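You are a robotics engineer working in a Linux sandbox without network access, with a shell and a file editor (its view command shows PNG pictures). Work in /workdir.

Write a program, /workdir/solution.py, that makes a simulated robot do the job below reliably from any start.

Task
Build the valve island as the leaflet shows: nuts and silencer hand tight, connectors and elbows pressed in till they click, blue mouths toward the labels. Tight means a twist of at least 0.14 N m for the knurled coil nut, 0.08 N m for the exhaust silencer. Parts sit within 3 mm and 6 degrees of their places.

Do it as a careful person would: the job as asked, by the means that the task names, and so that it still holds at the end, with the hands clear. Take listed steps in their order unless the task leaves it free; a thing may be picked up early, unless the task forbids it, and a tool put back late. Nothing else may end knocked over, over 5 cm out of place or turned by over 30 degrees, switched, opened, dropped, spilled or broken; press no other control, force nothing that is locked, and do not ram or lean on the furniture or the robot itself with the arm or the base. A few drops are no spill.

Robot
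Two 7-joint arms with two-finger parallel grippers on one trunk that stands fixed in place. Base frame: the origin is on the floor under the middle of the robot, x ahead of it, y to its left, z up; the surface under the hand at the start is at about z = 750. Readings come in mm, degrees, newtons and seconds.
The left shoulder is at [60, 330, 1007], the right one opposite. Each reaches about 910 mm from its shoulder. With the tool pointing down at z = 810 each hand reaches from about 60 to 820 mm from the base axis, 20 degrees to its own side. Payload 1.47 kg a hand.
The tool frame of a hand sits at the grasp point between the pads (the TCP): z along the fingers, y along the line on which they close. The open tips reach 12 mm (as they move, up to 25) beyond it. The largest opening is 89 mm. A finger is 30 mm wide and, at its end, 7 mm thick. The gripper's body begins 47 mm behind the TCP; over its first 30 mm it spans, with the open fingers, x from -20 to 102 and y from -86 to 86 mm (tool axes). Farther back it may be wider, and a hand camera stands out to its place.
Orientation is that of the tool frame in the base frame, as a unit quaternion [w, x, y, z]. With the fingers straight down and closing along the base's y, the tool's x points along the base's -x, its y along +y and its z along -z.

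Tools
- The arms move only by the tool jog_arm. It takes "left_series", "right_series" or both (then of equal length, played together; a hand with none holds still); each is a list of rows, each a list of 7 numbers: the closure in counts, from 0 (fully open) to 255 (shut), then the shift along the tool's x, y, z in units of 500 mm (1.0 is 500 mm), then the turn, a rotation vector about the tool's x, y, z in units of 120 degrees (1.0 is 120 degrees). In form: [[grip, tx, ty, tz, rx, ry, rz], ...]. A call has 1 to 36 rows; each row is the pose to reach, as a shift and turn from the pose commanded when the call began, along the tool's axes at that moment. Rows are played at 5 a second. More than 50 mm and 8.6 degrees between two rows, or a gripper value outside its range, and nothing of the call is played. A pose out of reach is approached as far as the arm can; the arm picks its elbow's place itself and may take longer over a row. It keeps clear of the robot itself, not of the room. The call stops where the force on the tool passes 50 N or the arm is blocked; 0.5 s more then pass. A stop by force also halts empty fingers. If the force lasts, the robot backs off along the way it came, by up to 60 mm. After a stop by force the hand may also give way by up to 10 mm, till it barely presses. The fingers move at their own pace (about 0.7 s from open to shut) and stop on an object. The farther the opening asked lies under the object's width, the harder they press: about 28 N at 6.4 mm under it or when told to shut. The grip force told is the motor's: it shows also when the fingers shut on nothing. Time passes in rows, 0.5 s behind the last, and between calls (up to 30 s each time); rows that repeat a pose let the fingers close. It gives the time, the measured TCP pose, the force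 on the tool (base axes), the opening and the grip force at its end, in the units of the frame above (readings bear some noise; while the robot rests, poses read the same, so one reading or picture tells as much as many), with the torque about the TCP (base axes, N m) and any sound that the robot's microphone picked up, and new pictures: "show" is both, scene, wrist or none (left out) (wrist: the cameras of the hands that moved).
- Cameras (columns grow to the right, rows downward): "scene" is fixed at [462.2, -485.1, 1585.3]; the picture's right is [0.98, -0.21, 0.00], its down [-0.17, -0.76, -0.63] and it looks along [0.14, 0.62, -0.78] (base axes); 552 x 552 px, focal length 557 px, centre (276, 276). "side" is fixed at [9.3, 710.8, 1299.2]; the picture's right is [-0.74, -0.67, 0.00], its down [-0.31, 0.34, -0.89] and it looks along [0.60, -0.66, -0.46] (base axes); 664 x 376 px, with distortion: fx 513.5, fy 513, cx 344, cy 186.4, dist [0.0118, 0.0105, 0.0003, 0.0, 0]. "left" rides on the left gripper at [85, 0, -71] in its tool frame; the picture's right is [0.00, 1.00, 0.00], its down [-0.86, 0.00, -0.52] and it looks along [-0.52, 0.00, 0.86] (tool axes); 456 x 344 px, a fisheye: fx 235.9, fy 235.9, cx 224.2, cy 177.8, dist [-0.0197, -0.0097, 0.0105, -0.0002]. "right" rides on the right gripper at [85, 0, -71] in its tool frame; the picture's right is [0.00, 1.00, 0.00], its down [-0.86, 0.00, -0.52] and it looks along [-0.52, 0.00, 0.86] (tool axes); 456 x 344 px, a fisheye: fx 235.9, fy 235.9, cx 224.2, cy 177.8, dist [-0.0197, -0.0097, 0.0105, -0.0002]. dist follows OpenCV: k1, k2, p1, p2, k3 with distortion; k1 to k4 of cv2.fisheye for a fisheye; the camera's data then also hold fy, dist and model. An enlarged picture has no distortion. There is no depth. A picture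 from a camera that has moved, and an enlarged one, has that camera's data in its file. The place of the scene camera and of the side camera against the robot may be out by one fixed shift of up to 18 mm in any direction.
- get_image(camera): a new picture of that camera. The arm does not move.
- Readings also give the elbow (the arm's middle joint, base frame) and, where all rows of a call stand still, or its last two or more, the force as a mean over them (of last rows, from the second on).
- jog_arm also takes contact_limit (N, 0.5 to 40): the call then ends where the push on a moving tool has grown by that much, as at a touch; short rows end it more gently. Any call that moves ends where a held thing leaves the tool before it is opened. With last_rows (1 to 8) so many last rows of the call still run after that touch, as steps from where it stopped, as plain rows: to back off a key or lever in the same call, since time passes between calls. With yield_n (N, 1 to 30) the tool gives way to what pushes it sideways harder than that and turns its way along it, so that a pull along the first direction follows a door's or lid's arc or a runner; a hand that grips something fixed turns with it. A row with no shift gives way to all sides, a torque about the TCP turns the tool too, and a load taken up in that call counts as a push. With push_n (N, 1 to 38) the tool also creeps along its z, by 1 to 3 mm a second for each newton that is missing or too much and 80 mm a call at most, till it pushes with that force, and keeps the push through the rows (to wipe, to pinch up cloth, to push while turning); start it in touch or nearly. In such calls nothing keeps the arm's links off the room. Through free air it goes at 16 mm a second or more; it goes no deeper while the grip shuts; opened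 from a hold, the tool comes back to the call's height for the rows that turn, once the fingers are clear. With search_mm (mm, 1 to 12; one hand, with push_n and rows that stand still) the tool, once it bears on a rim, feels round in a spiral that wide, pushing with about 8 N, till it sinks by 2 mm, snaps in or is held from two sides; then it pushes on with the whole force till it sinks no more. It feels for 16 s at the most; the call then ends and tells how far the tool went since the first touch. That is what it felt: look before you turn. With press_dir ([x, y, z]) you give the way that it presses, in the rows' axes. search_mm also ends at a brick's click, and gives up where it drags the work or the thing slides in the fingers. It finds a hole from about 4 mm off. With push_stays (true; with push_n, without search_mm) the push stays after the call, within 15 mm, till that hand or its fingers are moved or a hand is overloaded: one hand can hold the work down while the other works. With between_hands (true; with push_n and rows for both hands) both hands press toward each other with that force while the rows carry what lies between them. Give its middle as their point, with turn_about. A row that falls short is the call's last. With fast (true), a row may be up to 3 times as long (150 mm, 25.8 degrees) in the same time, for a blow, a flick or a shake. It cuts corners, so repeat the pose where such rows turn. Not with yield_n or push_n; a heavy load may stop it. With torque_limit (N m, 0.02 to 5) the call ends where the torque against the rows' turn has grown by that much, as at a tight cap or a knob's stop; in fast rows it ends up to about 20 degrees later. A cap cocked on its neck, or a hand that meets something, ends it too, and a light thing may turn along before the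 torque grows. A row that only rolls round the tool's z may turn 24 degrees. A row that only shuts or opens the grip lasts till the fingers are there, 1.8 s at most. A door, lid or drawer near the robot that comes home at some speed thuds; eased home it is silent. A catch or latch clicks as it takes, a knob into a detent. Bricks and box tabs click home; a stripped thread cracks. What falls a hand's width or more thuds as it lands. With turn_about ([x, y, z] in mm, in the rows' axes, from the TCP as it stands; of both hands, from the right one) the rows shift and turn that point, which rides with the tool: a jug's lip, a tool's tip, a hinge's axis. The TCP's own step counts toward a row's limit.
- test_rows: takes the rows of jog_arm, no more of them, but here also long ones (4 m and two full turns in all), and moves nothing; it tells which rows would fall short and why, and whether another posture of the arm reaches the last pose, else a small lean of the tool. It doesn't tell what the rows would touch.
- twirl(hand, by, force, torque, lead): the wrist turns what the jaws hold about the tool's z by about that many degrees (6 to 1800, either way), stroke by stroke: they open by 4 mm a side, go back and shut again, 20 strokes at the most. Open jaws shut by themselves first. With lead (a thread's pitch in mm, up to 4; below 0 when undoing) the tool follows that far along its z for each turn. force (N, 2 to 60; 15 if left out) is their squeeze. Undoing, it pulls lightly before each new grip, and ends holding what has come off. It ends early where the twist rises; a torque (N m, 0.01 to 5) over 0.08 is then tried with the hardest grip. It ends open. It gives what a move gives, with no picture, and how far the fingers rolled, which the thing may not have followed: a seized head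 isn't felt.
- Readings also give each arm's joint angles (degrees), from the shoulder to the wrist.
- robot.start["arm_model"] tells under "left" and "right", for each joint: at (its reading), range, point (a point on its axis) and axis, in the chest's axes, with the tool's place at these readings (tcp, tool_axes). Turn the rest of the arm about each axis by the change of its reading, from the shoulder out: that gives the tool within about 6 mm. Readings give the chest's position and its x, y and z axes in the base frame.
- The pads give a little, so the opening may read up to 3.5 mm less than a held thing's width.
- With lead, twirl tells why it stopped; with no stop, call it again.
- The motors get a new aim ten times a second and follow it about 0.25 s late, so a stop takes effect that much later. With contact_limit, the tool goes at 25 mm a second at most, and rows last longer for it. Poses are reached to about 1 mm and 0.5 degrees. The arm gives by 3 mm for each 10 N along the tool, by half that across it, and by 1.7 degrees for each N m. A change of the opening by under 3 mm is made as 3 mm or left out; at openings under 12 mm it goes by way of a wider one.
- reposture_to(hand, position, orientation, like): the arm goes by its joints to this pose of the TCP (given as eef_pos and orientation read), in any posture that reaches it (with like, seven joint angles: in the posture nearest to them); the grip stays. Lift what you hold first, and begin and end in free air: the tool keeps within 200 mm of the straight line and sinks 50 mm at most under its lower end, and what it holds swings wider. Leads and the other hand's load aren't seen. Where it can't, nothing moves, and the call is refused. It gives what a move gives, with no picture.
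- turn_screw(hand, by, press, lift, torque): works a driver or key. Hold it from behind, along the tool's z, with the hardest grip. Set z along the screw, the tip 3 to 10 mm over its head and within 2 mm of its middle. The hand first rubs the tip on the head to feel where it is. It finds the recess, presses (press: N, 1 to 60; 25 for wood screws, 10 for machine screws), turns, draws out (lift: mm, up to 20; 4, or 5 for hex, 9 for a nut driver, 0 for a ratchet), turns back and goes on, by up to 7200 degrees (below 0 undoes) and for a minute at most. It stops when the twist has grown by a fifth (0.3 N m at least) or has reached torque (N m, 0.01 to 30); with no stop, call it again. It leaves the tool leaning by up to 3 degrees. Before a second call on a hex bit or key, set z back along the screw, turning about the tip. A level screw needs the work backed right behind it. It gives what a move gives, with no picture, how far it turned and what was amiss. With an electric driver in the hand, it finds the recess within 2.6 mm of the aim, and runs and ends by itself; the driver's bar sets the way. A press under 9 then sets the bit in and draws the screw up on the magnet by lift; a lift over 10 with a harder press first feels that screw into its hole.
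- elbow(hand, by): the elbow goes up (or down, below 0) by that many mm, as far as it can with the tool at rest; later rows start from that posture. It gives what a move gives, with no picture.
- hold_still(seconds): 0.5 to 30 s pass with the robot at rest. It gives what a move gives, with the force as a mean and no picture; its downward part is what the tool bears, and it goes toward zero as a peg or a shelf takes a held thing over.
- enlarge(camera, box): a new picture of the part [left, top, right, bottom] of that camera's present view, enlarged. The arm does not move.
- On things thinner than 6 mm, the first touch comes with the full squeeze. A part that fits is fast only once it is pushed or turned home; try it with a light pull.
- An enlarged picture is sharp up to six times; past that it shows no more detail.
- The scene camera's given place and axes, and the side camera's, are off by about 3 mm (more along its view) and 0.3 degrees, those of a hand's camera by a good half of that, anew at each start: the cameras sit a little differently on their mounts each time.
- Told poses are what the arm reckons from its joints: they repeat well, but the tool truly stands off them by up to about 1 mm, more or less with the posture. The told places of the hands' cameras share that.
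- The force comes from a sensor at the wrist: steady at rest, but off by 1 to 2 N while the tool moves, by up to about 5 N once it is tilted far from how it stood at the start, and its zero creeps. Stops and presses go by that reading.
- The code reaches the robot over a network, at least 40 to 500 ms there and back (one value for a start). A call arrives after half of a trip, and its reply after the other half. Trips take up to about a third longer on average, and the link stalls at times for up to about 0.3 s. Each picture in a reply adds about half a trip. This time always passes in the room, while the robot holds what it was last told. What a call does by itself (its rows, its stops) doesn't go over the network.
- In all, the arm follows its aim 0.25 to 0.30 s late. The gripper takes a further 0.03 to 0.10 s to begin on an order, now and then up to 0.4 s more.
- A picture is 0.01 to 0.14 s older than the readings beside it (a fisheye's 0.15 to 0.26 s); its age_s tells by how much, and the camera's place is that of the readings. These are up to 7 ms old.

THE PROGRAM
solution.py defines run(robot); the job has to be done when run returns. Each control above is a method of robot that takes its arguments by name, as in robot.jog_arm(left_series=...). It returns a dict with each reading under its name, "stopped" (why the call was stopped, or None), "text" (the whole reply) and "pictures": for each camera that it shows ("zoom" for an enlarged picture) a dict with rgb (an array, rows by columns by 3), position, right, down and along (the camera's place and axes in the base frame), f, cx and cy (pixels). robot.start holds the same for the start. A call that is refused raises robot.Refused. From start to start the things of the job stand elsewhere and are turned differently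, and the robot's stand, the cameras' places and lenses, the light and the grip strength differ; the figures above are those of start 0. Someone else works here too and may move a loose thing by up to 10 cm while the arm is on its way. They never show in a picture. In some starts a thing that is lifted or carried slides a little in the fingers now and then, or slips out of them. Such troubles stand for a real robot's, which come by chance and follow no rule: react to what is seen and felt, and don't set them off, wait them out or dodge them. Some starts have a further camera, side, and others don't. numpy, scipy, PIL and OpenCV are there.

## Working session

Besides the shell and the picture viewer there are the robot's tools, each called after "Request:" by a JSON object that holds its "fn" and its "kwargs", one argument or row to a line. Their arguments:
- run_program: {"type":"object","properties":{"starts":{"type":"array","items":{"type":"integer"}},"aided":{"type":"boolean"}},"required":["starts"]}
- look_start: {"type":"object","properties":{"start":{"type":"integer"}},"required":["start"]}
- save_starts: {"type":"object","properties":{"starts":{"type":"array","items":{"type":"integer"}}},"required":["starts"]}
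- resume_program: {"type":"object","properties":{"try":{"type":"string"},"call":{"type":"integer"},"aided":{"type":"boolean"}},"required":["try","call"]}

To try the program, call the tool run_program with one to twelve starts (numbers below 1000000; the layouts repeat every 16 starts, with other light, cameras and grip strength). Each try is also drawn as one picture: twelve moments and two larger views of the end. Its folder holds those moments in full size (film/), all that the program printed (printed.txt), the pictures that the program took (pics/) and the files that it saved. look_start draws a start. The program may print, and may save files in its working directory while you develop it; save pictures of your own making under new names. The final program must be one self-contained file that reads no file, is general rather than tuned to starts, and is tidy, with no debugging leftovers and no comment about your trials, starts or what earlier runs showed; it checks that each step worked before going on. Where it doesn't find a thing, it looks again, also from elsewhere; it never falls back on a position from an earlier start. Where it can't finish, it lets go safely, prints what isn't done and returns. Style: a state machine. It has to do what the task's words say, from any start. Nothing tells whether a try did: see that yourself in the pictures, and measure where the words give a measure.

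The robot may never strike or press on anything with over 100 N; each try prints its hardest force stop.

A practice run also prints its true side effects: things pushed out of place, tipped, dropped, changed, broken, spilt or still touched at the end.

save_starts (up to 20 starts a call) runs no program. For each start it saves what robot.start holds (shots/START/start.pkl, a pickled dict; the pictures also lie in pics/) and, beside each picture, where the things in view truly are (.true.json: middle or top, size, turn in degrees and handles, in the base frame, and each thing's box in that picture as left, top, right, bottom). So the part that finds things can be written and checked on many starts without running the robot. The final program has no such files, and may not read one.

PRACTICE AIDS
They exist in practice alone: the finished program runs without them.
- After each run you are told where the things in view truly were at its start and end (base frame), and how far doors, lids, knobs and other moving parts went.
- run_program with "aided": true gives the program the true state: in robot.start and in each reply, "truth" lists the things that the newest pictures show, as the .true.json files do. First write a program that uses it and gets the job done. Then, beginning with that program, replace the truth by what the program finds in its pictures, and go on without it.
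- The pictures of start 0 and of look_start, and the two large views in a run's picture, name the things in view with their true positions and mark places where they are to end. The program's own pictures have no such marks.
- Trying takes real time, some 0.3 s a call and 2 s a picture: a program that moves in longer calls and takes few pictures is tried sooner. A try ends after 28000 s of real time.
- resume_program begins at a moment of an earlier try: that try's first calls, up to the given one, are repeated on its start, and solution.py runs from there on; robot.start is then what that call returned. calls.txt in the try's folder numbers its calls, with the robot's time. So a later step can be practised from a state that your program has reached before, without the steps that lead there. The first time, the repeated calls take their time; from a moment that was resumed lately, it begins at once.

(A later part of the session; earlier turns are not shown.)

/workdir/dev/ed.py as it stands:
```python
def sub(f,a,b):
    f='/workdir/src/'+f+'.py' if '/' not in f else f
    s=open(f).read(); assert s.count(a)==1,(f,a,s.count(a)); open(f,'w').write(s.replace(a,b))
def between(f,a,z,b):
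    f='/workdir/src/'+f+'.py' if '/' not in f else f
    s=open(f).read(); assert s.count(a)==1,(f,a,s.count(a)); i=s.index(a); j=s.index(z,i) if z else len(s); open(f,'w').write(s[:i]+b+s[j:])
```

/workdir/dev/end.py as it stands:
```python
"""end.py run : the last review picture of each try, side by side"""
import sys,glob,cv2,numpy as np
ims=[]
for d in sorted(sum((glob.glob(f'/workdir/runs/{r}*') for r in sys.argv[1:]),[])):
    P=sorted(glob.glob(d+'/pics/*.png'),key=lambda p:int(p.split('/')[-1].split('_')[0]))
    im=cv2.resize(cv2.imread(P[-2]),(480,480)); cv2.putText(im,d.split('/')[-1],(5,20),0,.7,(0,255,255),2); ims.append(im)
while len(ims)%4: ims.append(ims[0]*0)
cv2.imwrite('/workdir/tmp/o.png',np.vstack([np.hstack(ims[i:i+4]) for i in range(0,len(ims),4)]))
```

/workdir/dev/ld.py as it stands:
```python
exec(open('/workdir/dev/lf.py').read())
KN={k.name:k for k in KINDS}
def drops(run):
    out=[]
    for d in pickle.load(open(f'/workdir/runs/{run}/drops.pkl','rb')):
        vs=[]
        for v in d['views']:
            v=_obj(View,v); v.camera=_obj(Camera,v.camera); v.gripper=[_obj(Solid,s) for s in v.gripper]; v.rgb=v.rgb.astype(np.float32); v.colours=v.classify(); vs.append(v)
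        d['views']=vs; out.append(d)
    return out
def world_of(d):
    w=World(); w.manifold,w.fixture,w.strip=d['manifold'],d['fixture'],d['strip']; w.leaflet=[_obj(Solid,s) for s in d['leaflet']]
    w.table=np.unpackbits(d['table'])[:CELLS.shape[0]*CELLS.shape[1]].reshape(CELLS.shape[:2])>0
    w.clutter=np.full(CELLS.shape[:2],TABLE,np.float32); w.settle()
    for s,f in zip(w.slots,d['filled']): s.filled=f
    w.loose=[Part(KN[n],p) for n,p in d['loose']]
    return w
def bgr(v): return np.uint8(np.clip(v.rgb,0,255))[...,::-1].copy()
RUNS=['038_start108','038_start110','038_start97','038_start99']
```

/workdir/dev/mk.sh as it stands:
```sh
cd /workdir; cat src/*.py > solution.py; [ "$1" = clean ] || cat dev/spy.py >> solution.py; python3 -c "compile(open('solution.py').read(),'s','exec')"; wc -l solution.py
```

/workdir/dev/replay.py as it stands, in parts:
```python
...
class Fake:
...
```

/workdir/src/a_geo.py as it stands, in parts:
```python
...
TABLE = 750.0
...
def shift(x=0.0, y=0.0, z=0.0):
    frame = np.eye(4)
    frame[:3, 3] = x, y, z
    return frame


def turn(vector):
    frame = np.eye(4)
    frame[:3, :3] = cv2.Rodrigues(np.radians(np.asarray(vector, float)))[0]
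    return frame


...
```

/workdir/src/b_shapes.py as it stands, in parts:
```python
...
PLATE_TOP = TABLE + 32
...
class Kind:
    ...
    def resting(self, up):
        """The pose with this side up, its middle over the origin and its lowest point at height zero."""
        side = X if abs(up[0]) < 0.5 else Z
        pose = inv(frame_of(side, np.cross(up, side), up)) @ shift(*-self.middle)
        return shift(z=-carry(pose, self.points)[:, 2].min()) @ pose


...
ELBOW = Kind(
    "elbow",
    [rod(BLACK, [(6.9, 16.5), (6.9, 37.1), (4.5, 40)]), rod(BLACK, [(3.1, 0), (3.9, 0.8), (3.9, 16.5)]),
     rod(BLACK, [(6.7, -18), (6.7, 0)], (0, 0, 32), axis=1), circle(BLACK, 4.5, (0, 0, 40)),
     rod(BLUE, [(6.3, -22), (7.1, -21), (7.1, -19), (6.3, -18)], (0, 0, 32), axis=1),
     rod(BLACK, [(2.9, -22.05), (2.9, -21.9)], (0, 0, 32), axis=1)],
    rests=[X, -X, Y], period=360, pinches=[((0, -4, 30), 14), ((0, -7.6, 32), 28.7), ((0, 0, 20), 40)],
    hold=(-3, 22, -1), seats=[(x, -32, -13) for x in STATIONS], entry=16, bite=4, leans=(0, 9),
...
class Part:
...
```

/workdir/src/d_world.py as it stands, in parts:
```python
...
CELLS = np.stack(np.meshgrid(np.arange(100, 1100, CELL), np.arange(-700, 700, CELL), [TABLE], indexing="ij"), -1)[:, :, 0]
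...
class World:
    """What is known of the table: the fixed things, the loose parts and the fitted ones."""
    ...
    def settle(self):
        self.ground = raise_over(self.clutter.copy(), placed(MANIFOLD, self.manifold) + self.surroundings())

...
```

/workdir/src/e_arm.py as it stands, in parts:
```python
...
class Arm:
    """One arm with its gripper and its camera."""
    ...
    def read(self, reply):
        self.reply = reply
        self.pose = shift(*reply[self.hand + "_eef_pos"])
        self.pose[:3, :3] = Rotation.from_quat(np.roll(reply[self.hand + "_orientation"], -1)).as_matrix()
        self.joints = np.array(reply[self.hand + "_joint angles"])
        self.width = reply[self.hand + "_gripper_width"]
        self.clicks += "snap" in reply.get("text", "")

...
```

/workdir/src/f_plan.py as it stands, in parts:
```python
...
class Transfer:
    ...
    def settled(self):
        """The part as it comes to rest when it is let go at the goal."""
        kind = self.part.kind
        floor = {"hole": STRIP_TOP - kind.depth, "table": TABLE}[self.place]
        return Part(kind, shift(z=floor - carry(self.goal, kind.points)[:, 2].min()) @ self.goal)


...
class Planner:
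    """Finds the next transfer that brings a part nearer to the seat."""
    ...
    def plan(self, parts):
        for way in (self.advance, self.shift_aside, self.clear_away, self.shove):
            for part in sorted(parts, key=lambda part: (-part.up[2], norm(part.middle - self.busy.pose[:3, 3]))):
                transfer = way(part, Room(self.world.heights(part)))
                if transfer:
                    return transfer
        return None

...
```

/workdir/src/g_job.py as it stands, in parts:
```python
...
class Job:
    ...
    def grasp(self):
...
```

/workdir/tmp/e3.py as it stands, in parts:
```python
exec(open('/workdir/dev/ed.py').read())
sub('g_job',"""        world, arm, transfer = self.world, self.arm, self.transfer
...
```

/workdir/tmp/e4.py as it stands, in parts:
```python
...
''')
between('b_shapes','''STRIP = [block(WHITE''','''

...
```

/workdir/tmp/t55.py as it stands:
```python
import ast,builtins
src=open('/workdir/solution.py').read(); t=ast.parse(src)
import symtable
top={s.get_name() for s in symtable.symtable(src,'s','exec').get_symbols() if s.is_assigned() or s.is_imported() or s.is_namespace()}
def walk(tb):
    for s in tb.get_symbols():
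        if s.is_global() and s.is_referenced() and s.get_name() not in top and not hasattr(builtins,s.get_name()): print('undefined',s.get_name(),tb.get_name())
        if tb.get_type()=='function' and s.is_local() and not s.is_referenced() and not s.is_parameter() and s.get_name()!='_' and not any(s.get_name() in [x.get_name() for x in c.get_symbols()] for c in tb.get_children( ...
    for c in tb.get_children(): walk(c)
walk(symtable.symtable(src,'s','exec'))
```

```bash
cd /workdir; cat src/f_plan.py
```

```text
# ------------------------------------------------------------------------------------------ planning

APPROACH = 60.0


def box_points(boxes, spacing):
    """Points on the surfaces of the boxes."""
    clouds = []
    for box in boxes:
        axes = [np.linspace(low, high, int((high - low) / spacing) + 2) for low, high in box]
        points = np.array(list(product(*axes)))
        clouds.append(points[((points == points.min(0)) | (points == points.max(0))).any(1)])
    return np.concatenate(clouds)


@lru_cache
def finger_points(opening):
    boxes = finger_boxes(opening)
    return box_points(boxes[:3] + boxes[5:8], 4)


@lru_cache
def hand_points(opening):
    boxes = finger_boxes(opening)
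    return box_points(boxes[3:5] + boxes[8:] + HAND_BOXES, 13)


class Room:
    """The free space over the table, from a height map."""

    def __init__(self, heights):
        self.heights, self.maps = heights, {}

    def clear(self, points, aside, above):
        """For each set of points, whether they all keep these distances from everything."""
        if aside not in self.maps:
            self.maps[aside] = cv2.dilate(self.heights, np.ones((2 * round(aside / CELL) + 1,) * 2, np.uint8))
        return (points[..., 2] > self.maps[aside][cells_of(points)] + above).all(-1)

    def takes_hand(self, tools, grasp, margin=2):
        """For each pose of the tool, whether there is room for the hand and, given a margin, for its fingers."""
        free = self.clear(carry(tools, hand_points(grasp.opening)), 6, 5)
        for opening in () if margin is None else (grasp.width, grasp.opening):
            free[free] = self.clear(carry(tools[free], finger_points(opening)), margin, 0.4)
        return free

    def takes_arm(self, arm, joints):
        """For each posture, whether the links keep off the room and off the other arm, which is parked."""
        tools, points, _ = arm.kinematics.forward(joints)
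        wrist, elbow = points[:, [5]], points[:, [3]]
        links = np.concatenate([carry(tools, [-100 * Z, -200 * Z, -245 * Z]), wrist + (elbow - wrist) * np.c_[0:1:5j]], 1)
        mirrored = links[..., :2] * (1, -1)
        apart = (norm(mirrored - arm.shoulder[:2]) > 240) & (norm(mirrored - arm.parked_hand[:2]) > 210)
        return self.clear(links[:, 1:], 54, 54) & apart.all(1)

    def route(self, arm, joints, cloud):
        """The lowest way to the posture that keeps clear: how far to rise, the postures to pass, how far to sink."""
        levels = TABLE + np.array([50, 65, 80, 100, 130, 180, 240, 300])
        ends = []
        for pose, near in ((arm.aim, arm.joints), (arm.kinematics.forward(joints)[0][0], joints)):
            rises = np.unique(np.maximum(levels - carry(pose, cloud)[:, 2].min(), 0))
            poses = np.array([shift(z=rise) @ pose for rise in rises])
            postures, reached = arm.postures(poses, near, easy=False)
            ends.append(list(compress(zip(rises, postures), reached & self.clear(carry(poses, cloud), 12, 12))))
        pairs = sorted(product(*ends), key=lambda pair: pair[0][0] + pair[1][0])
        for shrug, ((rise, first), (sink, last)) in product((0, 7, 15), pairs):
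            raised = np.eye(7)[1] * -shrug
            stops = [first + raised, last + raised, last] if shrug else [last]
            way = np.concatenate([np.linspace(start, end, int(abs(end - start).max() // 2) + 4)
                                  for start, end in zip([first] + stops, stops)])
            if self.takes_arm(arm, way).all() and self.clear(carry(arm.kinematics.forward(way)[0], cloud), 12, 12).all():
                return rise, stops, sink
        return None


@dataclass(eq=False)
class Grasp:
    tool: np.ndarray      # the tool's pose in the part's frame
    width: float
    then_up: np.ndarray   # the side of the part that is up when it is set down
    penalty: float = 0.0
    gap: float = 4.0      # between the part and each open finger
    skew: float = 0.0     # the hand comes down turned by this much, and the part turns as the jaws shut

    @property
    def opening(self):
        return round(self.width + 2 * self.gap + abs(self.skew) / 2)


@dataclass(eq=False)
class Transfer:
    """One way of a part in a hand: from where it lies to its seat, to a hole of the strip, or to the table."""
    arm: Arm
    part: Part
    grasp: Grasp
    held: np.ndarray      # the part's pose in the tool's frame
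    pick: np.ndarray      # the tool's pose
    joints: np.ndarray
    cost: float
    place: str = None     # "seat", "hole" or "table"; "aside" where a finger only pushes the part
    goal: np.ndarray = None
    goal_joints: np.ndarray = None

    @property
    def entry(self):
        """How far over its goal the part may first meet something."""
        return {"seat": self.part.kind.entry, "hole": self.part.kind.sink, "table": 0}[self.place]

    @property
    def hover(self):
        """The height over its goal from which the part is aimed; over the table it clears what may lie there."""
        return self.entry + (50 if self.place == "table" else 20)

    def tool_over_goal(self, height):
        return shift(z=height) @ self.goal @ inv(self.held)

    def flip_nut(self):
        """Notes that the nut in the fingers is the other way up than it was taken to be."""
        self.part, self.held = Part(NUT, self.part.pose @ NUT_FLIP), self.held @ NUT_FLIP
        self.grasp = replace(self.grasp, tool=NUT_FLIP @ self.grasp.tool)

    def settled(self):
        """The part as it comes to rest when it is let go at the goal."""
        kind = self.part.kind
        floor = {"hole": STRIP_TOP - kind.depth, "table": TABLE}[self.place]
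        return Part(kind, shift(z=floor - carry(self.goal, kind.points)[:, 2].min()) @ self.goal)


def tool_at(tips, approach, camera_side, width):
    return frame_of(camera_side, np.cross(approach, camera_side), approach, tips - approach * finger_tip(width))


def cos_sin(angle):
    return np.cos(np.radians(angle)), np.sin(np.radians(angle))


def fitting_grasps(kind):
    """Grasps from above with which an upright part can be put on its seat."""
    y, z, best = kind.hold
    width, grasps = kind.pinches[0][1], []
    for side, lean in product((best, -best) if kind.period == 360 else (best,), kind.leans):
        cos, sin = cos_sin(lean)
        grasps.append(Grasp(tool_at(np.array([0, y, z]), sin * Y - cos * Z, side * (cos * Y + sin * Z), width), width, Z,
                            200 * (side != best) + 15 * lean))
    return grasps


def tipping_grasps(kind, up):
    """Slanted grasps whose finger tips just clear the table both before and after a quarter turn of the part."""
    grasps = []
    sides = [Z] if not up[2] else [side for side in kind.rests if not side[2]]
    for then_up, (lean, camera, penalty) in product(sides, ((30, 1, 0), (60, -1, 60))):
        across, (cos, sin) = np.cross(up, then_up), cos_sin(lean)
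        middle, width = kind.pinches[abs(across).argmax()]
        sink = min(kind.sink, kind.sink * then_up[2])
        tips = (up * ((kind.points @ up).min() + 16 * sin) + across * (across @ middle)
                + then_up * ((kind.points @ then_up).min() + sink + 16 * cos))
        grasps.append(Grasp(tool_at(tips, -cos * up - sin * then_up, camera * (cos * then_up - sin * up), width),
                            width, then_up, penalty))
    return grasps


def shifting_grasps(kind, up):
    """Grasps from above, across either level axis, that leave the part as it lies."""
    grasps = []
    floor, top = (kind.points @ up).min(), (kind.points @ up).max()
    for across, (middle, width) in zip((X, Y, Z), kind.pinches):
        along = np.cross(up, across)
        for lean, aside, higher, camera in product((0, -14, 14, -26, 26), (0, -4, 4, -8, 8), (0, 2.2, 4.8), (1, -1)):
            cos, sin = cos_sin(lean)
            approach = -cos * up - sin * along
            depth = up @ middle - max(floor + 1.8 + 13 * abs(sin), top - 22) - higher
            if along.any() and depth > 1.2 - 8 * abs(sin):
                tool = tool_at(middle + approach * depth / cos + along * aside, approach,
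                               camera * (cos * along - sin * up), width)
                penalty = 3 * abs(lean) + 10 * abs(aside) + 20 * higher + 2 * width
                grasps += [Grasp(tool, width, up, penalty + 100 * (4 - gap) + 20 * abs(skew), gap, skew)
                           for gap, skew in product((4, 2.5), (0, -8, 8, -15, 15))]
    return grasps


def pushing_fingers(part, way):
    """Upright poses of the tool with one finger just behind the part, edge on or flat on, each with its opening."""
    points, across = carry(part.pose, part.kind.points), np.cross(Z, way)
    behind, floor = ((part.middle - points) @ way).max() + 4, points[:, 2].min()
    for (camera, depth), opening, finger, aside, height in product(
            ((way, 16), (-way, 16), (across, 10), (-across, 10)), (0, 32, 88), (1, -1), (0, -3, 3),
            np.arange(floor + 2, part.middle[2] + 5, 2.5)):
        tips = (part.middle - way * (behind + depth) + across * aside) * (1, 1, 0) + height * Z
        tool = tool_at(tips, -Z, camera, opening) @ shift(y=finger * (opening / 2 + 3.5) * bool(opening))
        yield tool, Grasp(inv(part.pose) @ tool, opening, part.up, opening + 10 * (abs(aside) + height - floor), gap=0)


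def strain(joints):
    """A cost for stretched, folded or twisted postures."""
    low, high = np.transpose([(-60, 55), (-90, 48), (-90, 90), (55, 145), (-55, 55), (30, 180), (-155, 155)])
    return 4 * abs(joints - joints.clip(low, high)).sum(1)


class Planner:
    """Finds the next transfer that brings a part nearer to the seat."""

    def __init__(self, world, arms, busy, seat, failed):
        self.world, self.arms, self.busy, self.seat, self.failed = world, arms, busy, seat, failed

    def plan(self, parts):
        for way in (self.advance, self.shift_aside, self.clear_away, self.shove):
            for part in sorted(parts, key=lambda part: (-part.up[2], norm(part.middle - self.busy.pose[:3, 3]))):
                transfer = way(part, Room(self.world.heights(part)))
                if transfer:
                    return transfer
        return None

    def advance(self, part, room):
        """Fits an upright part, or turns one that isn't by a quarter."""
        if part.lodged:
            return None
        if part.up[2] > 0:
            return self.to_seat(self.picks(part, fitting_grasps(part.kind), room), room)
        return self.to_rest(self.picks(part, tipping_grasps(part.kind, part.up), room), room)

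    def shift_aside(self, part, room, onward=True):
        """Lays a part where there is room to go on with it."""
        grasps = shifting_grasps(part.kind, part.up)
        return self.to_rest(self.picks(part, grasps, room) or self.picks(part, grasps, room, margin=0), room, onward)

    def clear_away(self, part, room):
        return self.shift_aside(part, room, onward=False)

    def shove(self, part, room):
        """Pushes a hemmed-in part with one finger to where it can be taken, if possible without a fall."""
        core = carry(part.pose, part.kind.middle + 0.6 * part.kind.skin[0])
        grasps, floor = shifting_grasps(part.kind, part.up), carry(part.pose, part.kind.points)[:, 2].min()
        pushes, whole_room = [], Room(self.world.heights())
        for length, yaw in product((20, 35, 50, 70), yaws(360, 30)):
            way = (self.world.manifold @ yaw)[:3, 0]
            steps = np.array([shift(*way * step) for step in np.arange(5, length + 1, 5)])
            end = carry(steps[-1], part.middle)
            if room.clear(carry(steps, core), 0, -1).all() and self.world.table[cells_of(end)]:
                pushes.append((length + 40 * (room.heights[cells_of(end)] < floor - 15), way, steps))
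        for _, way, steps in sorted(pushes, key=lambda push: push[0]):
            options = [(tool, grasp) for tool, grasp in pushing_fingers(part, way)
                       if whole_room.takes_hand(tool[None], grasp)[0] and room.takes_hand(steps @ tool, grasp).all()]
            picks, moved = self.starts(part, options, room), Part(part.kind, steps[-1] @ part.pose)
            if picks and (not part.level or self.picks(moved, grasps, room)):
                return replace(min(picks, key=lambda pick: pick.cost), place="aside", goal=moved.pose)
        return None

    @staticmethod
    def workable(arm, tools, room):
        """The postures for these poses of the tool, and whether the arm can come down to each from above."""
        joints, good = arm.postures(tools)
        if good.any():
            good[good] = arm.postures(shift(z=APPROACH) @ tools[good], joints[good])[1] & room.takes_arm(arm, joints[good])
        return joints, good

    def picks(self, part, grasps, room, margin=2):
        """The best few ways to take the part, from the first batch of these grasps that has any."""
        spins = np.arange(0, 360, part.kind.period or 20) if part.up[2] else [0]
        grasps, batch = sorted(grasps, key=lambda grasp: grasp.penalty), 200 // len(spins)
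        for first in range(0, len(grasps), batch):
            options = []
            for grasp in grasps[first:first + batch]:
                skewed = shift(*part.middle) @ turn(grasp.skew * Z) @ shift(*-part.middle) @ part.pose
                tools = skewed @ np.array([turn(spin * Z) for spin in spins]) @ grasp.tool
                tools = tools[abs(tools[:, 2, 1]) < 0.15]
                options += [(tool, grasp) for tool in tools[room.takes_hand(tools, grasp, margin)]]
            picks = self.starts(part, options, room)
            if picks:
                return picks
        return []

    def starts(self, part, options, room):
        """For each arm, the best few of these pairs of a tool pose and a grasp that haven't failed before."""
        options = [option for option in options if not any(is_near(option[0], other, 5, 12) for other in self.failed)]
        picks = []
        for arm in self.arms if options else ():
            joints, good = self.workable(arm, np.array([tool for tool, _ in options]), room)
            costs = 0.5 * abs(joints - arm.joints).max(1) + strain(joints) + 40 * (arm is not self.busy)
            picks += sorted((Transfer(arm, part, grasp, inv(grasp.tool), tool, posture, cost + grasp.penalty)
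                             for (tool, grasp), posture, cost in compress(zip(options, joints, costs), good)),
                            key=lambda pick: pick.cost)[:4]
        return picks

    def endings(self, pick, goals, place, room):
        """The transfers to those of the goals that the arm can reach."""
        tools = np.array(goals) @ inv(pick.held)
        free = room.takes_hand(tools, pick.grasp, None if place == "seat" else 2)
        if not free.any():
            return []
        joints, good = self.workable(pick.arm, tools[free], room)
        costs = pick.cost + 0.5 * abs(joints - pick.joints).max(1) + strain(joints)
        if place == "seat" and pick.part.kind.turns:
            costs += 3 * abs(joints[:, 6] * pick.arm.screw_sense + 135)
        return [replace(pick, place=place, goal=goal, goal_joints=posture, cost=cost)
                for goal, posture, cost in compress(zip(compress(goals, free), joints, costs), good)]

    def to_seat(self, picks, room):
        transfers = []
        for pick in picks:
            goals = [self.seat @ yaw for yaw in yaws(360 if pick.part.kind.turns else 0, 20)]
            transfers += self.endings(pick, goals, "seat", room)
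        return min(transfers, key=lambda transfer: transfer.cost, default=None)

    def to_rest(self, picks, room, onward=True):
        """The best transfer to a hole of the strip or a free spot; if asked, one from which the part can go on."""
        if not picks:
            return None
        part = picks[0].part
        kind, spots = part.kind, self.free_spots(part, room)
        holes = [self.world.strip @ shift(x, 0, -kind.sink) for x in kind.holes
                 if room.clear(grid(carry(self.world.strip, x * X), 8, 2).reshape(-1, 3), 0, -1)]
        for first in range(0, len(spots), 4):
            transfers = []
            for pick in picks:
                if not (kind.holes and pick.grasp.then_up[2] > 0):
                    drop = max(-kind.sink, 0) * (pick.grasp.then_up[2] > part.up[2])
                    goals = [shift(*spot + drop * Z) @ yaw @ kind.resting(pick.grasp.then_up)
                             for spot in spots[first:first + 4] for yaw in yaws(360, 30)]
                    transfers += self.endings(pick, goals, "table", room)
                elif holes and first == 0:
                    transfers += self.endings(pick, [hole @ yaw for hole in holes for yaw in yaws(360, 15)], "hole", room)
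            for transfer in sorted(transfers, key=lambda transfer: transfer.cost)[:12]:
                if not onward or self.advance(transfer.settled(), room):
                    return transfer
        return None

    def to_table(self, transfer):
        """A new ending for a part in the hand: a free spot, with the same side up as when it was taken."""
        room, part = Room(self.world.heights()), transfer.part
        pick = replace(transfer, held=inv(transfer.grasp.tool), joints=transfer.arm.joints)
        for spot in self.free_spots(part, room):
            goals = [shift(*spot + 3 * Z) @ yaw @ part.kind.resting(part.up) for yaw in yaws(360, 30)]
            transfers = self.endings(pick, goals, "table", room)
            if transfers:
                return min(transfers, key=lambda transfer: transfer.cost)
        return None

    def free_spots(self, part, room):
        """Bare places of the table, well apart, the handiest first."""
        bare = np.uint8((room.heights <= TABLE) & self.world.table)
        space = cv2.distanceTransform(bare, cv2.DIST_L2, 5)[::10, ::10] * CELL
        spots, space = CELLS[::10, ::10][space > part.kind.radius + 22], space[space > part.kind.radius + 22]
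        costs = (0.5 * norm(spots - part.middle) + 0.5 * norm(spots - self.seat[:3, 3]) + abs(spots[:, 0] - 490)
                 + 3 * np.maximum(80 - space, 0))
        chosen = []
        for spot in spots[costs.argsort()]:
            if len(chosen) < 16 and all(norm(spot - other) > 50 for other in chosen):
                chosen.append(spot)
        return chosen
```

```bash
cd /workdir; nproc; sed -n 45,75p src/d_world.py; sed -n 200,262p src/d_world.py; cat tmp/t45.py | head -50
```

```text
2
        steps = RANDOM.normal(0, spread, (len(poses), 6))
        poses[:, :3, :3] = Rotation.from_rotvec(steps[:, 3:], degrees=True).as_matrix() @ poses[:, :3, :3]
        poses[:, :3, 3] += steps[:, :3]
        return poses

    def climb(start, climbers, freedom):
        poses = jiggled([start], 60 * climbers, np.repeat((kind.radius / 3, 180), 3) * freedom)
        poses = poses[scores(poses).argsort()[-climbers:]]
        for size in np.geomspace(1.3, 0.12, 16):
            broods = jiggled(poses, 16, np.repeat((3, 15), 3) * size * freedom).reshape(-1, 16, 4, 4)
            broods[:, 0] = poses
            poses = broods[np.arange(climbers), scores(broods.reshape(-1, 4, 4)).reshape(-1, 16).argmax(1)]
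        return poses[scores(poses).argsort()[::-1]] @ shift(*-kind.middle)

    floor = np.percentile(heights[cells_of(grid(seed, 4, 2))], 30)
    level = [climb(shift(*seed[:2], floor) @ kind.resting(up) @ shift(*kind.middle), 5, (1, 1, 0, 0, 0, 1))[0]
             for up in kind.rests]
    tilted = climb(shift(*seed), 40, 1)
    if not kind.period:
        tilted = [pose @ turn(np.degrees(np.arctan2(pose[2, 1], pose[2, 0])) * Z) for pose in tilted]
    return ([Part(kind, pose, floor > TABLE) for pose in level]
            + [Part(kind, tilted[index], True) for index in distinct(tilted, 28)[:8]])


def shows_collar(view, pose):
    """Whether a flat nut has its collar up: then a shaded step runs between its bore and its rim."""
    top = carry(pose, 7.5 * Z) + 5.5 * Z
    toward = (view.eye - top) * (1, 1, 0)
    ways = np.array([carry(turn(angle * Z), toward / norm(toward)) for angle in range(-70, 71, 10)])
    light = sample(view.rgb, view.project(top + ways[:, None] * np.c_[4.5:9.6:0.25])).sum(2) + 1
    brim = np.minimum(np.maximum.accumulate(light, 1), np.maximum.accumulate(light[:, ::-1], 1)[:, ::-1])
        """How well the picture bears the part out (about 1 at best), its area in sight, and its whole area."""
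        step = part.kind.radius / 22
        points, gain, expected = self.chart(view, part.middle, part.kind.radius * 1.3, step, known)
        look = cast(part.solids, view.eye, points.reshape(-1, 3) - view.eye)[0].reshape(expected.shape)
        values = np.take_along_axis(gain, look[..., None], -1)[..., 0] * (look != expected)
        values = values[np.isin(look, part.kind.colours)]
        in_sight = np.count_nonzero(values)
        return values.sum() / max(in_sight, 1), in_sight * step ** 2, len(values) * step ** 2

    def rests(self, kind, view, pixel):
        """The heights on which a part seen at this pixel may rest, each with the sides that may be up."""
        ray = view.rays(pixel[None])[0]
        for floor, sides in [(TABLE, kind.rests)] + [(STRIP_TOP - kind.depth, [Z])] * bool(kind.holes):
            spot = view.eye + ray * (floor + 10 + (floor > TABLE) * kind.depth - view.eye[2]) / ray[2]
            if floor == TABLE or (abs(self.ground[cells_of(grid(spot, 24, 4))] - STRIP_TOP) < 1).any():
                yield floor, sides, spot

    def may_rest(self, part, floor):
        if floor > TABLE:
            return any(norm((carry(self.strip, x * X) - part.pose[:3, 3])[:2]) < 5 for x in part.kind.holes)
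        return self.ground[cells_of(grid(part.middle, 4, 2))].min() < TABLE + 7 and self.table[cells_of(part.middle)]

    def is_borne(self, part, heights):
        """Whether the part is over the table and lies on something."""
        points = carry(part.pose, part.kind.middle + part.kind.skin[0])
        gaps = points[:, 2] - cv2.dilate(heights, round_brush(2))[cells_of(points)]
        return self.table[cells_of(part.middle)] and gaps.min() < 8

    def identify(self, view, pixel, kinds, known, reach=16):
        """The part that best explains what is seen round the pixel, or None."""
        guesses = []
        for kind in kinds:
            half, step = kind.radius * 1.25, max(1.2, kind.radius / 15)
            for floor, rests, spot in self.rests(kind, view, pixel):
                points, gain, _ = self.chart(view, spot, half + reach, step, known)
                for up in rests:
                    poses = [shift(*spot[:2], floor) @ yaw @ kind.resting(up)
                             for yaw in yaws(kind.period if abs(up[2]) else 360, 15)]
                    favour = 1.25 if up is rests[0] or abs(up @ rests[0]) > 0.5 > abs(up[2]) else 1
                    matches = best_matches(kind.solids, poses, view.eye, gain, points, half)
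                    matches = [matches[index] for index in distinct([match[0] for match in matches], 50)[:3]]
                    guesses += [(score, Part(kind, pose), favour) for pose, score, area in matches
                                if score > max(0.35 * area, 0.9 * matches[0][1]) and self.may_rest(Part(kind, pose), floor)]
        best = max((guess[0] for guess in guesses), default=0)
        part = self.best_of([(part, favour) for score, part, favour in guesses if score > 0.7 * best], [view], known)
        return part if part and view.inside(view.project(carry(part.pose, part.kind.points)), -2).all() else None

    def judge(self, part, views, known):
        """Fits the part to the pictures; gives how much of them it explains, and the share of its edges found."""
        part.pose, edges = fit(part.kind.solids, part.pose, views, known, LEVEL if part.level else TILTED,
                               shift(*part.middle))
        supports, in_sight, _ = np.transpose([self.support(view, part, known) for view in views])
        gain = supports @ in_sight
        return gain * (0.5 + edges) * (gain > 0.4 * in_sight.sum() > 40), edges

    def best_of(self, guesses, views, known, least_edges=0.0):
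        """The best of these pairs of a part and the favour that it gets, or None if the pictures bear none out."""
        best, most = None, 0
        for part, favour in guesses:
            merit, edges = self.judge(part, views, known)
            if merit * favour > most and edges >= least_edges:
                best, most = part, merit * favour
        return best
exec(open('/workdir/tmp/t19.py').read().split("if __name__")[0])
for s in map(int,sys.argv[1:]):
    V=views(s); S=[v for v in V if 's' in v.name[-3:]]; w=World(); t0=time.time(); ok=w.map_out(S)
    for v in S: w.update(v)
    T={}
    for v in V:
        for t in v.truth: T[t['name']]=t
    bad=[]; miss=[n for n,t in T.items() if not any(p.kind.name in n.split()[-1] and norm(np.array(t['centre'])-p.middle)<14 for p in w.loose)]
    for p in w.loose:
        if (p.up!=p.kind.rests[0]).any() and (p.up!=-p.kind.rests[0]).any(): bad.append((p.kind.name,p.middle.round().tolist(),round(p.edges,2)))
    print(s,ok,len(w.loose),len(T),'%.0fs'%(time.time()-t0),'miss',miss,'bad',bad,'riddles',[r[:2].round().astype(int).tolist() for r in w.riddles],flush=True)
```

```bash
cd /workdir; python3 dev/end.py 049 >/dev/null 2>&1; ls -la tmp/o.png; ls tmp/t5*.py tmp/t4*.py; grep -l "Planner(" tmp/*.py dev/*.py | head
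```

```text
-rw-r--r-- 1 agent agent 1264297 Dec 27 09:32 tmp/o.png
tmp/t4.py
tmp/t40.py
tmp/t41.py
tmp/t42.py
tmp/t43.py
tmp/t44.py
tmp/t45.py
tmp/t46.py
tmp/t47.py
tmp/t48.py
tmp/t49.py
tmp/t5.py
tmp/t50.py
tmp/t51.py
tmp/t52.py
tmp/t53.py
tmp/t54.py
tmp/t55.py
tmp/t56.py
tmp/solution_044.py
tmp/solution_048.py
tmp/solution_049.py
tmp/t16.py
tmp/t44.py
dev/t4.py
```

View /workdir/tmp/o.png

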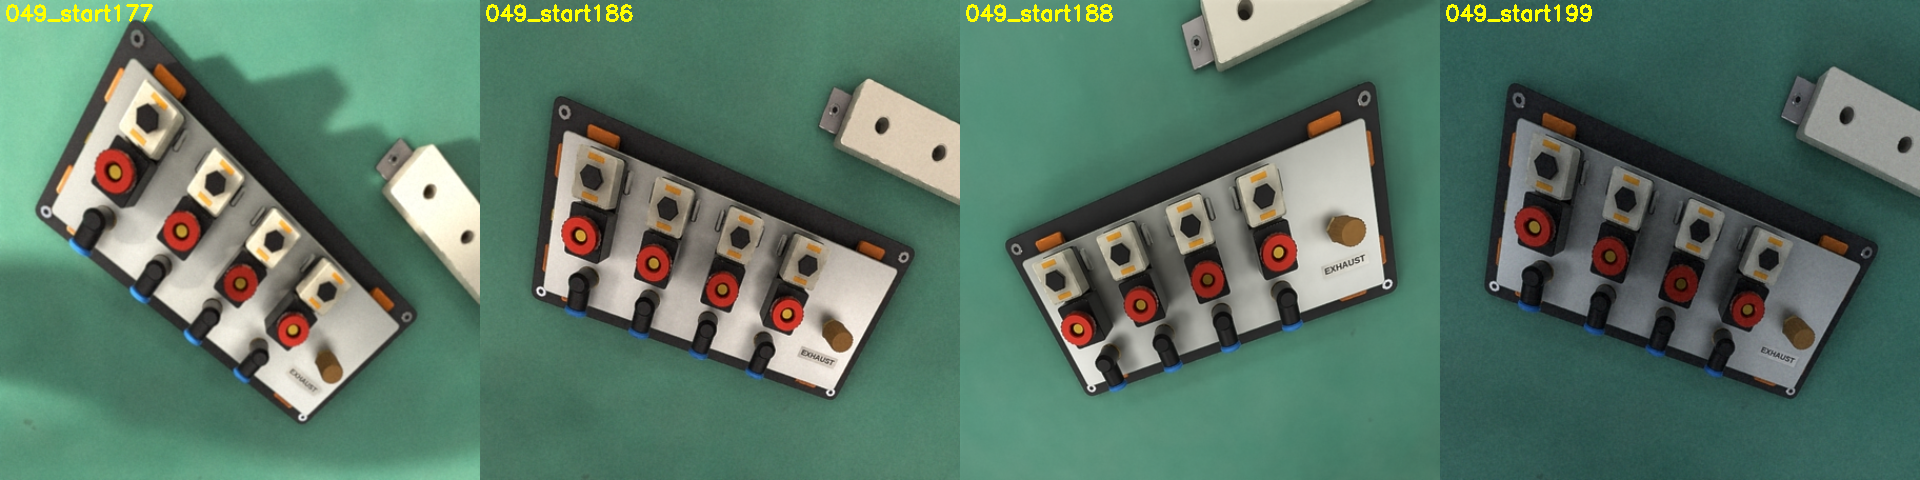

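```bash
cd /workdir; cat tmp/t44.py | head -50; sed -n 1,14p tmp/t52.py
```

```text
exec(open('/workdir/tmp/t12.py').read().split("if __name__")[0])
for d in drops('042_start136')[::2]:
    w=world_of(d); w.examine(d['views'],d['point'])
    R=Fake('/workdir/runs/042_start136',10); arms=[Arm(R,h) for h in('left','right')]
    P=[p for p in w.loose if w.is_on_manifold(p)]; print([(p.kind.name,p.middle,p.pose[2,:3],p.lodged) for p in P])
    t=Planner(w,arms,arms[1],w.manifold@w.slots[7].seat,[]).plan(P)
    print(t.place,t.pick[:3,3],t.pick[:3,2],t.grasp.penalty,t.grasp.width,t.grasp.opening,t.goal[:3,3])
exec(open('/workdir/dev/ld.py').read())
import json
d='/workdir/runs/048_start183/pics/'
def pic(n,name='zoom'):
    p=json.load(open(d+f'{n:03d}_{name}.json')); p['rgb']=cv2.imread(d+f'{n:03d}_{name}.png')[...,::-1].copy(); return p
MOUNT=frame_of([0,1,0],[-0.856,0,-0.517],[-0.517,0,0.856],[85,0,-71])
cam=Camera.__new__(Camera); cam.correction=np.eye(4); cam.table=np.array([-0.46,-0.14,4.7],np.float32); cam.mount=MOUNT
def view(n,opening):
    p=pic(n); F=frame_of(p['right'],p['down'],p['along'],p['position'])
    return View(p,F@inv(MOUNT),opening,cam)
if __name__=='__main__':
    print(pic(0,'right').keys(), {k:v for k,v in pic(0,'right').items() if k!='rgb'})
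    vs=[view(n,88.8) for n in (1175,1178,1181)]
    w=World(); w.fixture=w.manifold=shift(562,62,PLATE_TOP)@turn(-90*Z)
```

```bash
cd /workdir; python3 - <<'E'
exec(open('/workdir/dev/ed.py').read())
sub('b_shapes','rests=[X, -X, Y], period=360, pinches=[((0, -4, 30), 14)','rests=[X, -X, Y, -Y, -Z], period=360, pinches=[((0, -4, 30), 14)')
E
sh dev/mk.sh clean
cat > tmp/t57.py <<'E'
exec(open('/workdir/tmp/t12.py').read().split("if __name__")[0])
import time
R=Fake('/workdir/runs/042_start136',10); arms=[Arm(R,h) for h in('left','right')]
w=World(); w.fixture=w.manifold=shift(512,62,PLATE_TOP)@turn(-90*Z); w.strip=shift(630,-91.4,772)@turn(-90*Z)
w.table=(CELLS[...,0]>260)&(CELLS[...,0]<720); w.clutter=np.full(CELLS.shape[:2],TABLE,np.float32); w.settle()
for s in w.slots[:-1]: s.filled=True
for up in (-Z,-Y):
  for yaw in (0,130,250):
    p=Part(ELBOW,shift(520,-230,TABLE)@turn(yaw*Z)@ELBOW.resting(up)); 
    for k in range(4):
        w.loose=[p]; t0=time.time()
        t=Planner(w,arms,arms[1],w.manifold@w.slots[-1].seat,[]).plan([p])
        print(up,yaw,p.up,t.place,t.arm.side if hasattr(t.arm,'side') else '',t.grasp.width,t.grasp.penalty,t.grasp.then_up,t.goal[:3,3].round(),'%.1fs'%(time.time()-t0),flush=True)
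        if t.place=='seat': break
        p=t.settled()
E
sed -i 's/,round(p.edges,2)//' tmp/t45.py
(timeout 100 python3 tmp/t57.py > tmp/t57.out 2>&1 &) ; timeout 100 python3 tmp/t45.py 14 15 3 2>&1 | cut -c1-300; cat tmp/t57.out
```

```text
1971 solution.py
14 True 17 4 20s miss [] bad [] riddles [[459, 193], [466, 96], [463, 1]]
Traceback (most recent call last):
  File "/workdir/tmp/t45.py", line 3, in <module>
    V=views(s); S=[v for v in V if 's' in v.name[-3:]]; w=World(); t0=time.time(); ok=w.map_out(S)
  File "<string>", line 7, in views
FileNotFoundError: [Errno 2] No such file or directory: '/workdir/runs/025_start15/data.pkl'
[-0. -0. -1.] 0 [-0. -0. -1.] table -1 28.7 0 [1. 0. 0.] [ 517. -254.  757.] 0.3s
[-0. -0. -1.] 0 [1. 0. 0.] hole -1 28.7 0 [0. 0. 1.] [ 630. -133.  765.] 0.1s
[-0. -0. -1.] 0 [0. 0. 1.] seat -1 14 200 [0. 0. 1.] [480. -73. 769.] 0.1s
[-0. -0. -1.] 130 [-0. -0. -1.] table -1 28.7 0 [1. 0. 0.] [ 517. -314.  757.] 0.2s
[-0. -0. -1.] 130 [1. 0. 0.] hole -1 28.7 0 [0. 0. 1.] [ 630. -133.  765.] 0.1s
[-0. -0. -1.] 130 [0. 0. 1.] seat -1 14 200 [0. 0. 1.] [480. -73. 769.] 0.1s
[-0. -0. -1.] 250 [-0. -0. -1.] table -1 14 0 [-0. -1. -0.] [ 510. -283.  757.] 0.3s
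[-0. -0. -1.] 250 [-0. -1. -0.] hole -1 14 0 [0. 0. 1.] [ 630. -217.  765.] 0.1s
[-0. -0. -1.] 250 [0. 0. 1.] seat -1 14 0 [0. 0. 1.] [480. -73. 769.] 0.1s
[-0. -1. -0.] 0 [-0. -1. -0.] table -1 14 28 [-0. -1. -0.] [ 500. -320.  757.] 0.5s
[-0. -1. -0.] 0 [-0. -1. -0.] hole -1 14 0 [0. 0. 1.] [ 630. -133.  765.] 0.1s
[-0. -1. -0.] 0 [0. 0. 1.] seat -1 14 0 [0. 0. 1.] [480. -73. 769.] 0.1s
[-0. -1. -0.] 130 [-0. -1. -0.] table -1 14 28 [-0. -1. -0.] [ 510. -223.  757.] 0.5s
[-0. -1. -0.] 130 [-0. -1. -0.] hole -1 14 0 [0. 0. 1.] [ 630. -217.  765.] 0.1s
[-0. -1. -0.] 130 [0. 0. 1.] seat -1 14 0 [0. 0. 1.] [480. -73. 769.] 0.1s
[-0. -1. -0.] 250 [-0. -1. -0.] hole -1 14 0 [0. 0. 1.] [ 630. -217.  765.] 0.1s
[-0. -1. -0.] 250 [0. 0. 1.] seat -1 14 0 [0. 0. 1.] [480. -73. 769.] 0.1s
```

```bash
cd /workdir; ls -d runs/025_start* | tr '\n' ' '; (timeout 70 python3 tmp/t45.py 3 5 11 > tmp/t45a.out 2>&1 &) ; timeout 70 python3 tmp/t45.py 13 7 9 2>&1 | cut -c1-300; sleep 3; cut -c1-300 tmp/t45a.out; python3 tmp/t55.py | head -5; awk 'length>124' solution.py | wc -l
```

```text
runs/025_start0 runs/025_start10 runs/025_start11 runs/025_start12 runs/025_start13 runs/025_start14 runs/025_start2 runs/025_start4 runs/025_start5 runs/025_start7 runs/025_start8 runs/025_start9 13 True 17 4 20s miss [] bad [] riddles []
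7 True 17 4 18s miss [] bad [] riddles [[572, 88]]
9 True 17 4 17s miss [] bad [] riddles []
Traceback (most recent call last):
  File "/workdir/tmp/t45.py", line 3, in <module>
    V=views(s); S=[v for v in V if 's' in v.name[-3:]]; w=World(); t0=time.time(); ok=w.map_out(S)
  File "<string>", line 7, in views
FileNotFoundError: [Errno 2] No such file or directory: '/workdir/runs/025_start3/data.pkl'
unused inward block
unused angle rod
unused back placed
unused patch skin
unused corrected misses
0
```

Request:
{"fn": "run_program", "kwargs": {
  "starts": [190,191]
}}

```text
start 190: the program ran to its end; ended at 1715 s after 911 calls; force stops 0; side effects: none; picture: runs/050_start190/film.png
truly, at the start (base frame, mm): valve coil middle [621.0, 204.0, 765.0], turned 109.0 degrees; valve coil middle [512.0, 247.0, 765.0], turned 100.0 degrees; valve coil middle [730.0, -8.0, 765.0], turned 161.0 degrees; valve coil middle [478.0, 185.0, 765.0], turned 64.0 degrees; knurled coil nut middle [561.0, 326.0, 756.0], turned 39.0 degrees; knurled coil nut middle [371.0, 146.0, 756.0], turned -38.0 degrees; knurled coil nut middle [675.0, 99.0, 756.0], turned -78.0 degrees; knurled coil nut middle [637.0, 21.0, 756.0], turned 120.0 degrees; coil connector middle [670.0, -65.0, 761.0], turned 142.0 degrees; coil connector middle [541.0, -230.0, 761.0], turned -73.0 degrees; coil connector middle [673.0, -125.0, 761.0], turned 56.0 degrees; coil connector middle [400.0, -53.0, 761.0], turned 106.0 degrees; air elbow middle [724.0, -197.0, 757.0], turned 131.0 degrees; air elbow middle [455.0, -231.0, 757.0], turned -122.0 degrees; air elbow middle [368.0, 39.0, 757.0], turned -141.0 degrees; air elbow middle [585.0, -100.0, 759.0], turned 15.0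 degrees
truly, at the end (base frame, mm): valve coil middle [527.0, 62.0, 797.0], turned -90.0 degrees; valve coil middle [527.0, -28.0, 797.0], turned -90.0 degrees; valve coil middle [527.0, -73.0, 797.0], turned -90.0 degrees; valve coil middle [527.0, 17.0, 797.0], turned -90.0 degrees; knurled coil nut middle [512.0, -73.0, 818.0], turned 25.0 degrees; knurled coil nut middle [512.0, 17.0, 818.0], turned -41.0 degrees; knurled coil nut middle [512.0, -28.0, 818.0], turned -109.0 degrees; knurled coil nut middle [512.0, 62.0, 818.0], turned 158.0 degrees; coil connector middle [543.0, -28.0, 808.0], turned -90.0 degrees; coil connector middle [543.0, 62.0, 807.0], turned 90.0 degrees; coil connector middle [543.0, -73.0, 808.0], turned -90.0 degrees; coil connector middle [543.0, 17.0, 807.0], turned -90.0 degrees; air elbow middle [473.0, 17.0, 789.0], turned -90.0 degrees; air elbow middle [473.0, 62.0, 789.0], turned -90.0 degrees; air elbow middle [473.0, -28.0, 789.0], turned -90.0 degrees; air elbow middle [473.0, -73.0, 789.0], turned -90.0 degrees
The valve island is built.

start 191: the program ran to its end; ended at 1743 s after 896 calls; force stops 0; side effects: none; picture: runs/050_start191/film.png
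truly, at the start (base frame, mm): valve coil middle [559.0, 146.0, 765.0], turned 80.0 degrees; valve coil middle [347.0, 87.0, 765.0], turned 19.0 degrees; valve coil middle [654.0, 38.0, 765.0], turned 102.0 degrees; valve coil middle [559.0, 246.0, 765.0], turned 84.0 degrees; knurled coil nut middle [560.0, -280.0, 756.0], turned 137.0 degrees; knurled coil nut middle [648.0, 159.0, 756.0], turned 8.0 degrees; knurled coil nut middle [323.0, -69.0, 756.0], turned 127.0 degrees; knurled coil nut middle [481.0, 110.0, 756.0], turned -30.0 degrees; coil connector middle [293.0, -193.0, 761.0], turned 123.0 degrees; coil connector middle [391.0, -261.0, 761.0], turned 27.0 degrees; coil connector middle [535.0, -353.0, 761.0], turned -72.0 degrees; coil connector middle [447.0, -452.0, 761.0], turned -145.0 degrees; air elbow middle [481.0, -269.0, 757.0], turned -45.0 degrees; air elbow middle [573.0, 82.0, 757.0], turned 78.0 degrees; air elbow middle [639.0, -59.0, 757.0], turned 144.0 degrees; air elbow middle [705.0, -390.0, 757.0], turned -86.0 degrees
truly, at the end (base frame, mm): valve coil middle [527.0, -34.0, 797.0], turned -90.0 degrees; valve coil middle [527.0, -79.0, 797.0], turned -90.0 degrees; valve coil middle [527.0, 12.0, 797.0], turned -90.0 degrees; valve coil middle [527.0, -123.0, 797.0], turned -90.0 degrees; knurled coil nut middle [512.0, 12.0, 818.0], turned -106.0 degrees; knurled coil nut middle [512.0, -123.0, 818.0], turned 116.0 degrees; knurled coil nut middle [512.0, -78.0, 818.0], turned 84.0 degrees; knurled coil nut middle [512.0, -33.0, 818.0], turned -55.0 degrees; coil connector middle [543.0, -34.0, 807.0], turned -90.0 degrees; coil connector middle [543.0, -123.0, 807.0], turned -90.0 degrees; coil connector middle [543.0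, 11.0, 807.0], turned 89.0 degrees; coil connector middle [543.0, -79.0, 807.0], turned 90.0 degrees; air elbow middle [473.0, 12.0, 789.0], turned -90.0 degrees; air elbow middle [473.0, -33.0, 789.0], turned -90.0 degrees; air elbow middle [472.0, -78.0, 789.0], turned -90.0 degrees; air elbow middle [472.0, -123.0, 789.0], turned -90.0 degrees
The valve island is built.
```

```bash
cd /workdir; cp solution.py tmp/solution_050.py; for s in 190 191; do echo "== $s"; cat runs/050_start$s/printed.txt | tail -20; done; python3 dev/end.py 050 >/dev/null 2>&1; grep -n "open(\|pickle\|imwrite\|truth\|TODO\|DEBUG" solution.py | head; head -30 solution.py
```

```text
== 190
The valve island is built.
== 191
The valve island is built.
"""Builds the valve island: coils, nuts, silencer, connectors and elbows, in the leaflet's order.

Lengths are in mm, angles in degrees, forces in N. A pose is a 4 x 4 matrix.
"""
from dataclasses import dataclass, replace
from functools import cached_property, lru_cache
from itertools import compress, product

import cv2
import numpy as np
from scipy.spatial import ConvexHull
from scipy.spatial.transform import Rotation

# ------------------------------------------------------------------------------------------ frames

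X, Y, Z = np.eye(3)
TABLE = 750.0
RANDOM = np.random.default_rng(0)


def shift(x=0.0, y=0.0, z=0.0):
    frame = np.eye(4)
    frame[:3, 3] = x, y, z
    return frame


def turn(vector):
    frame = np.eye(4)
    frame[:3, :3] = cv2.Rodrigues(np.radians(np.asarray(vector, float)))[0]
    return frame
```

View /workdir/tmp/o.png

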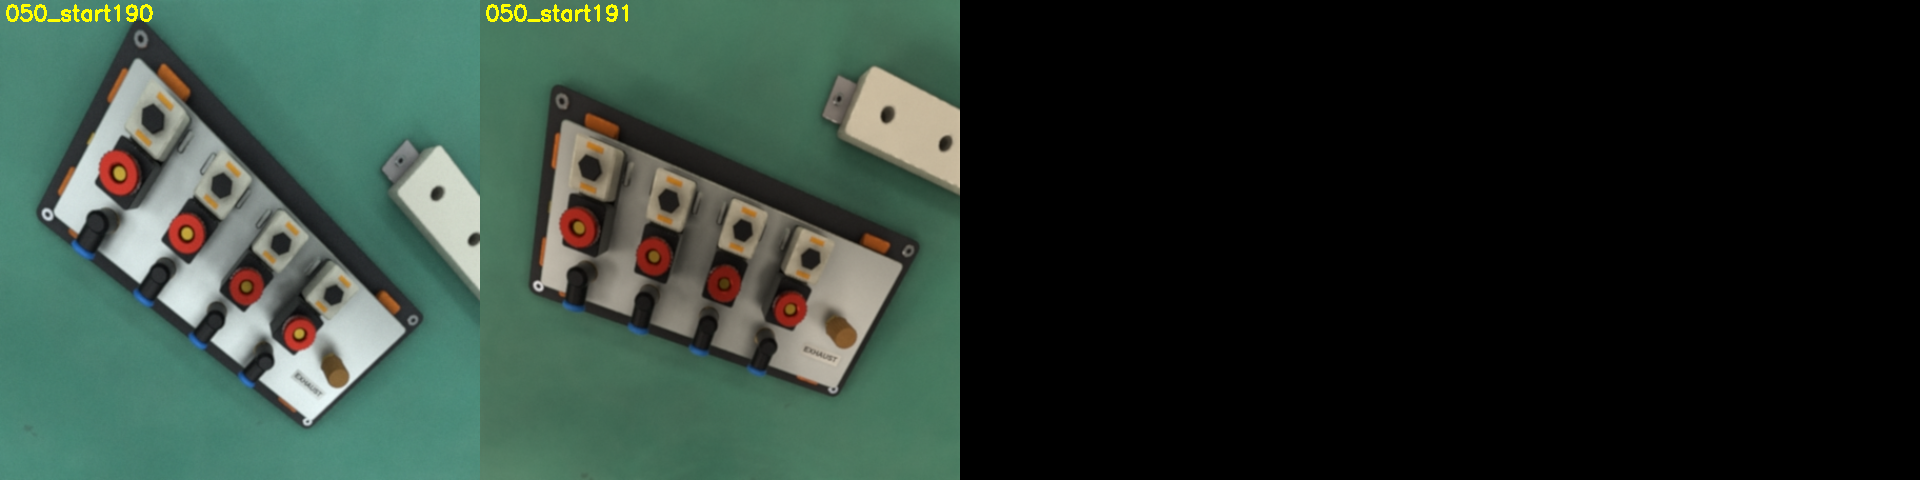

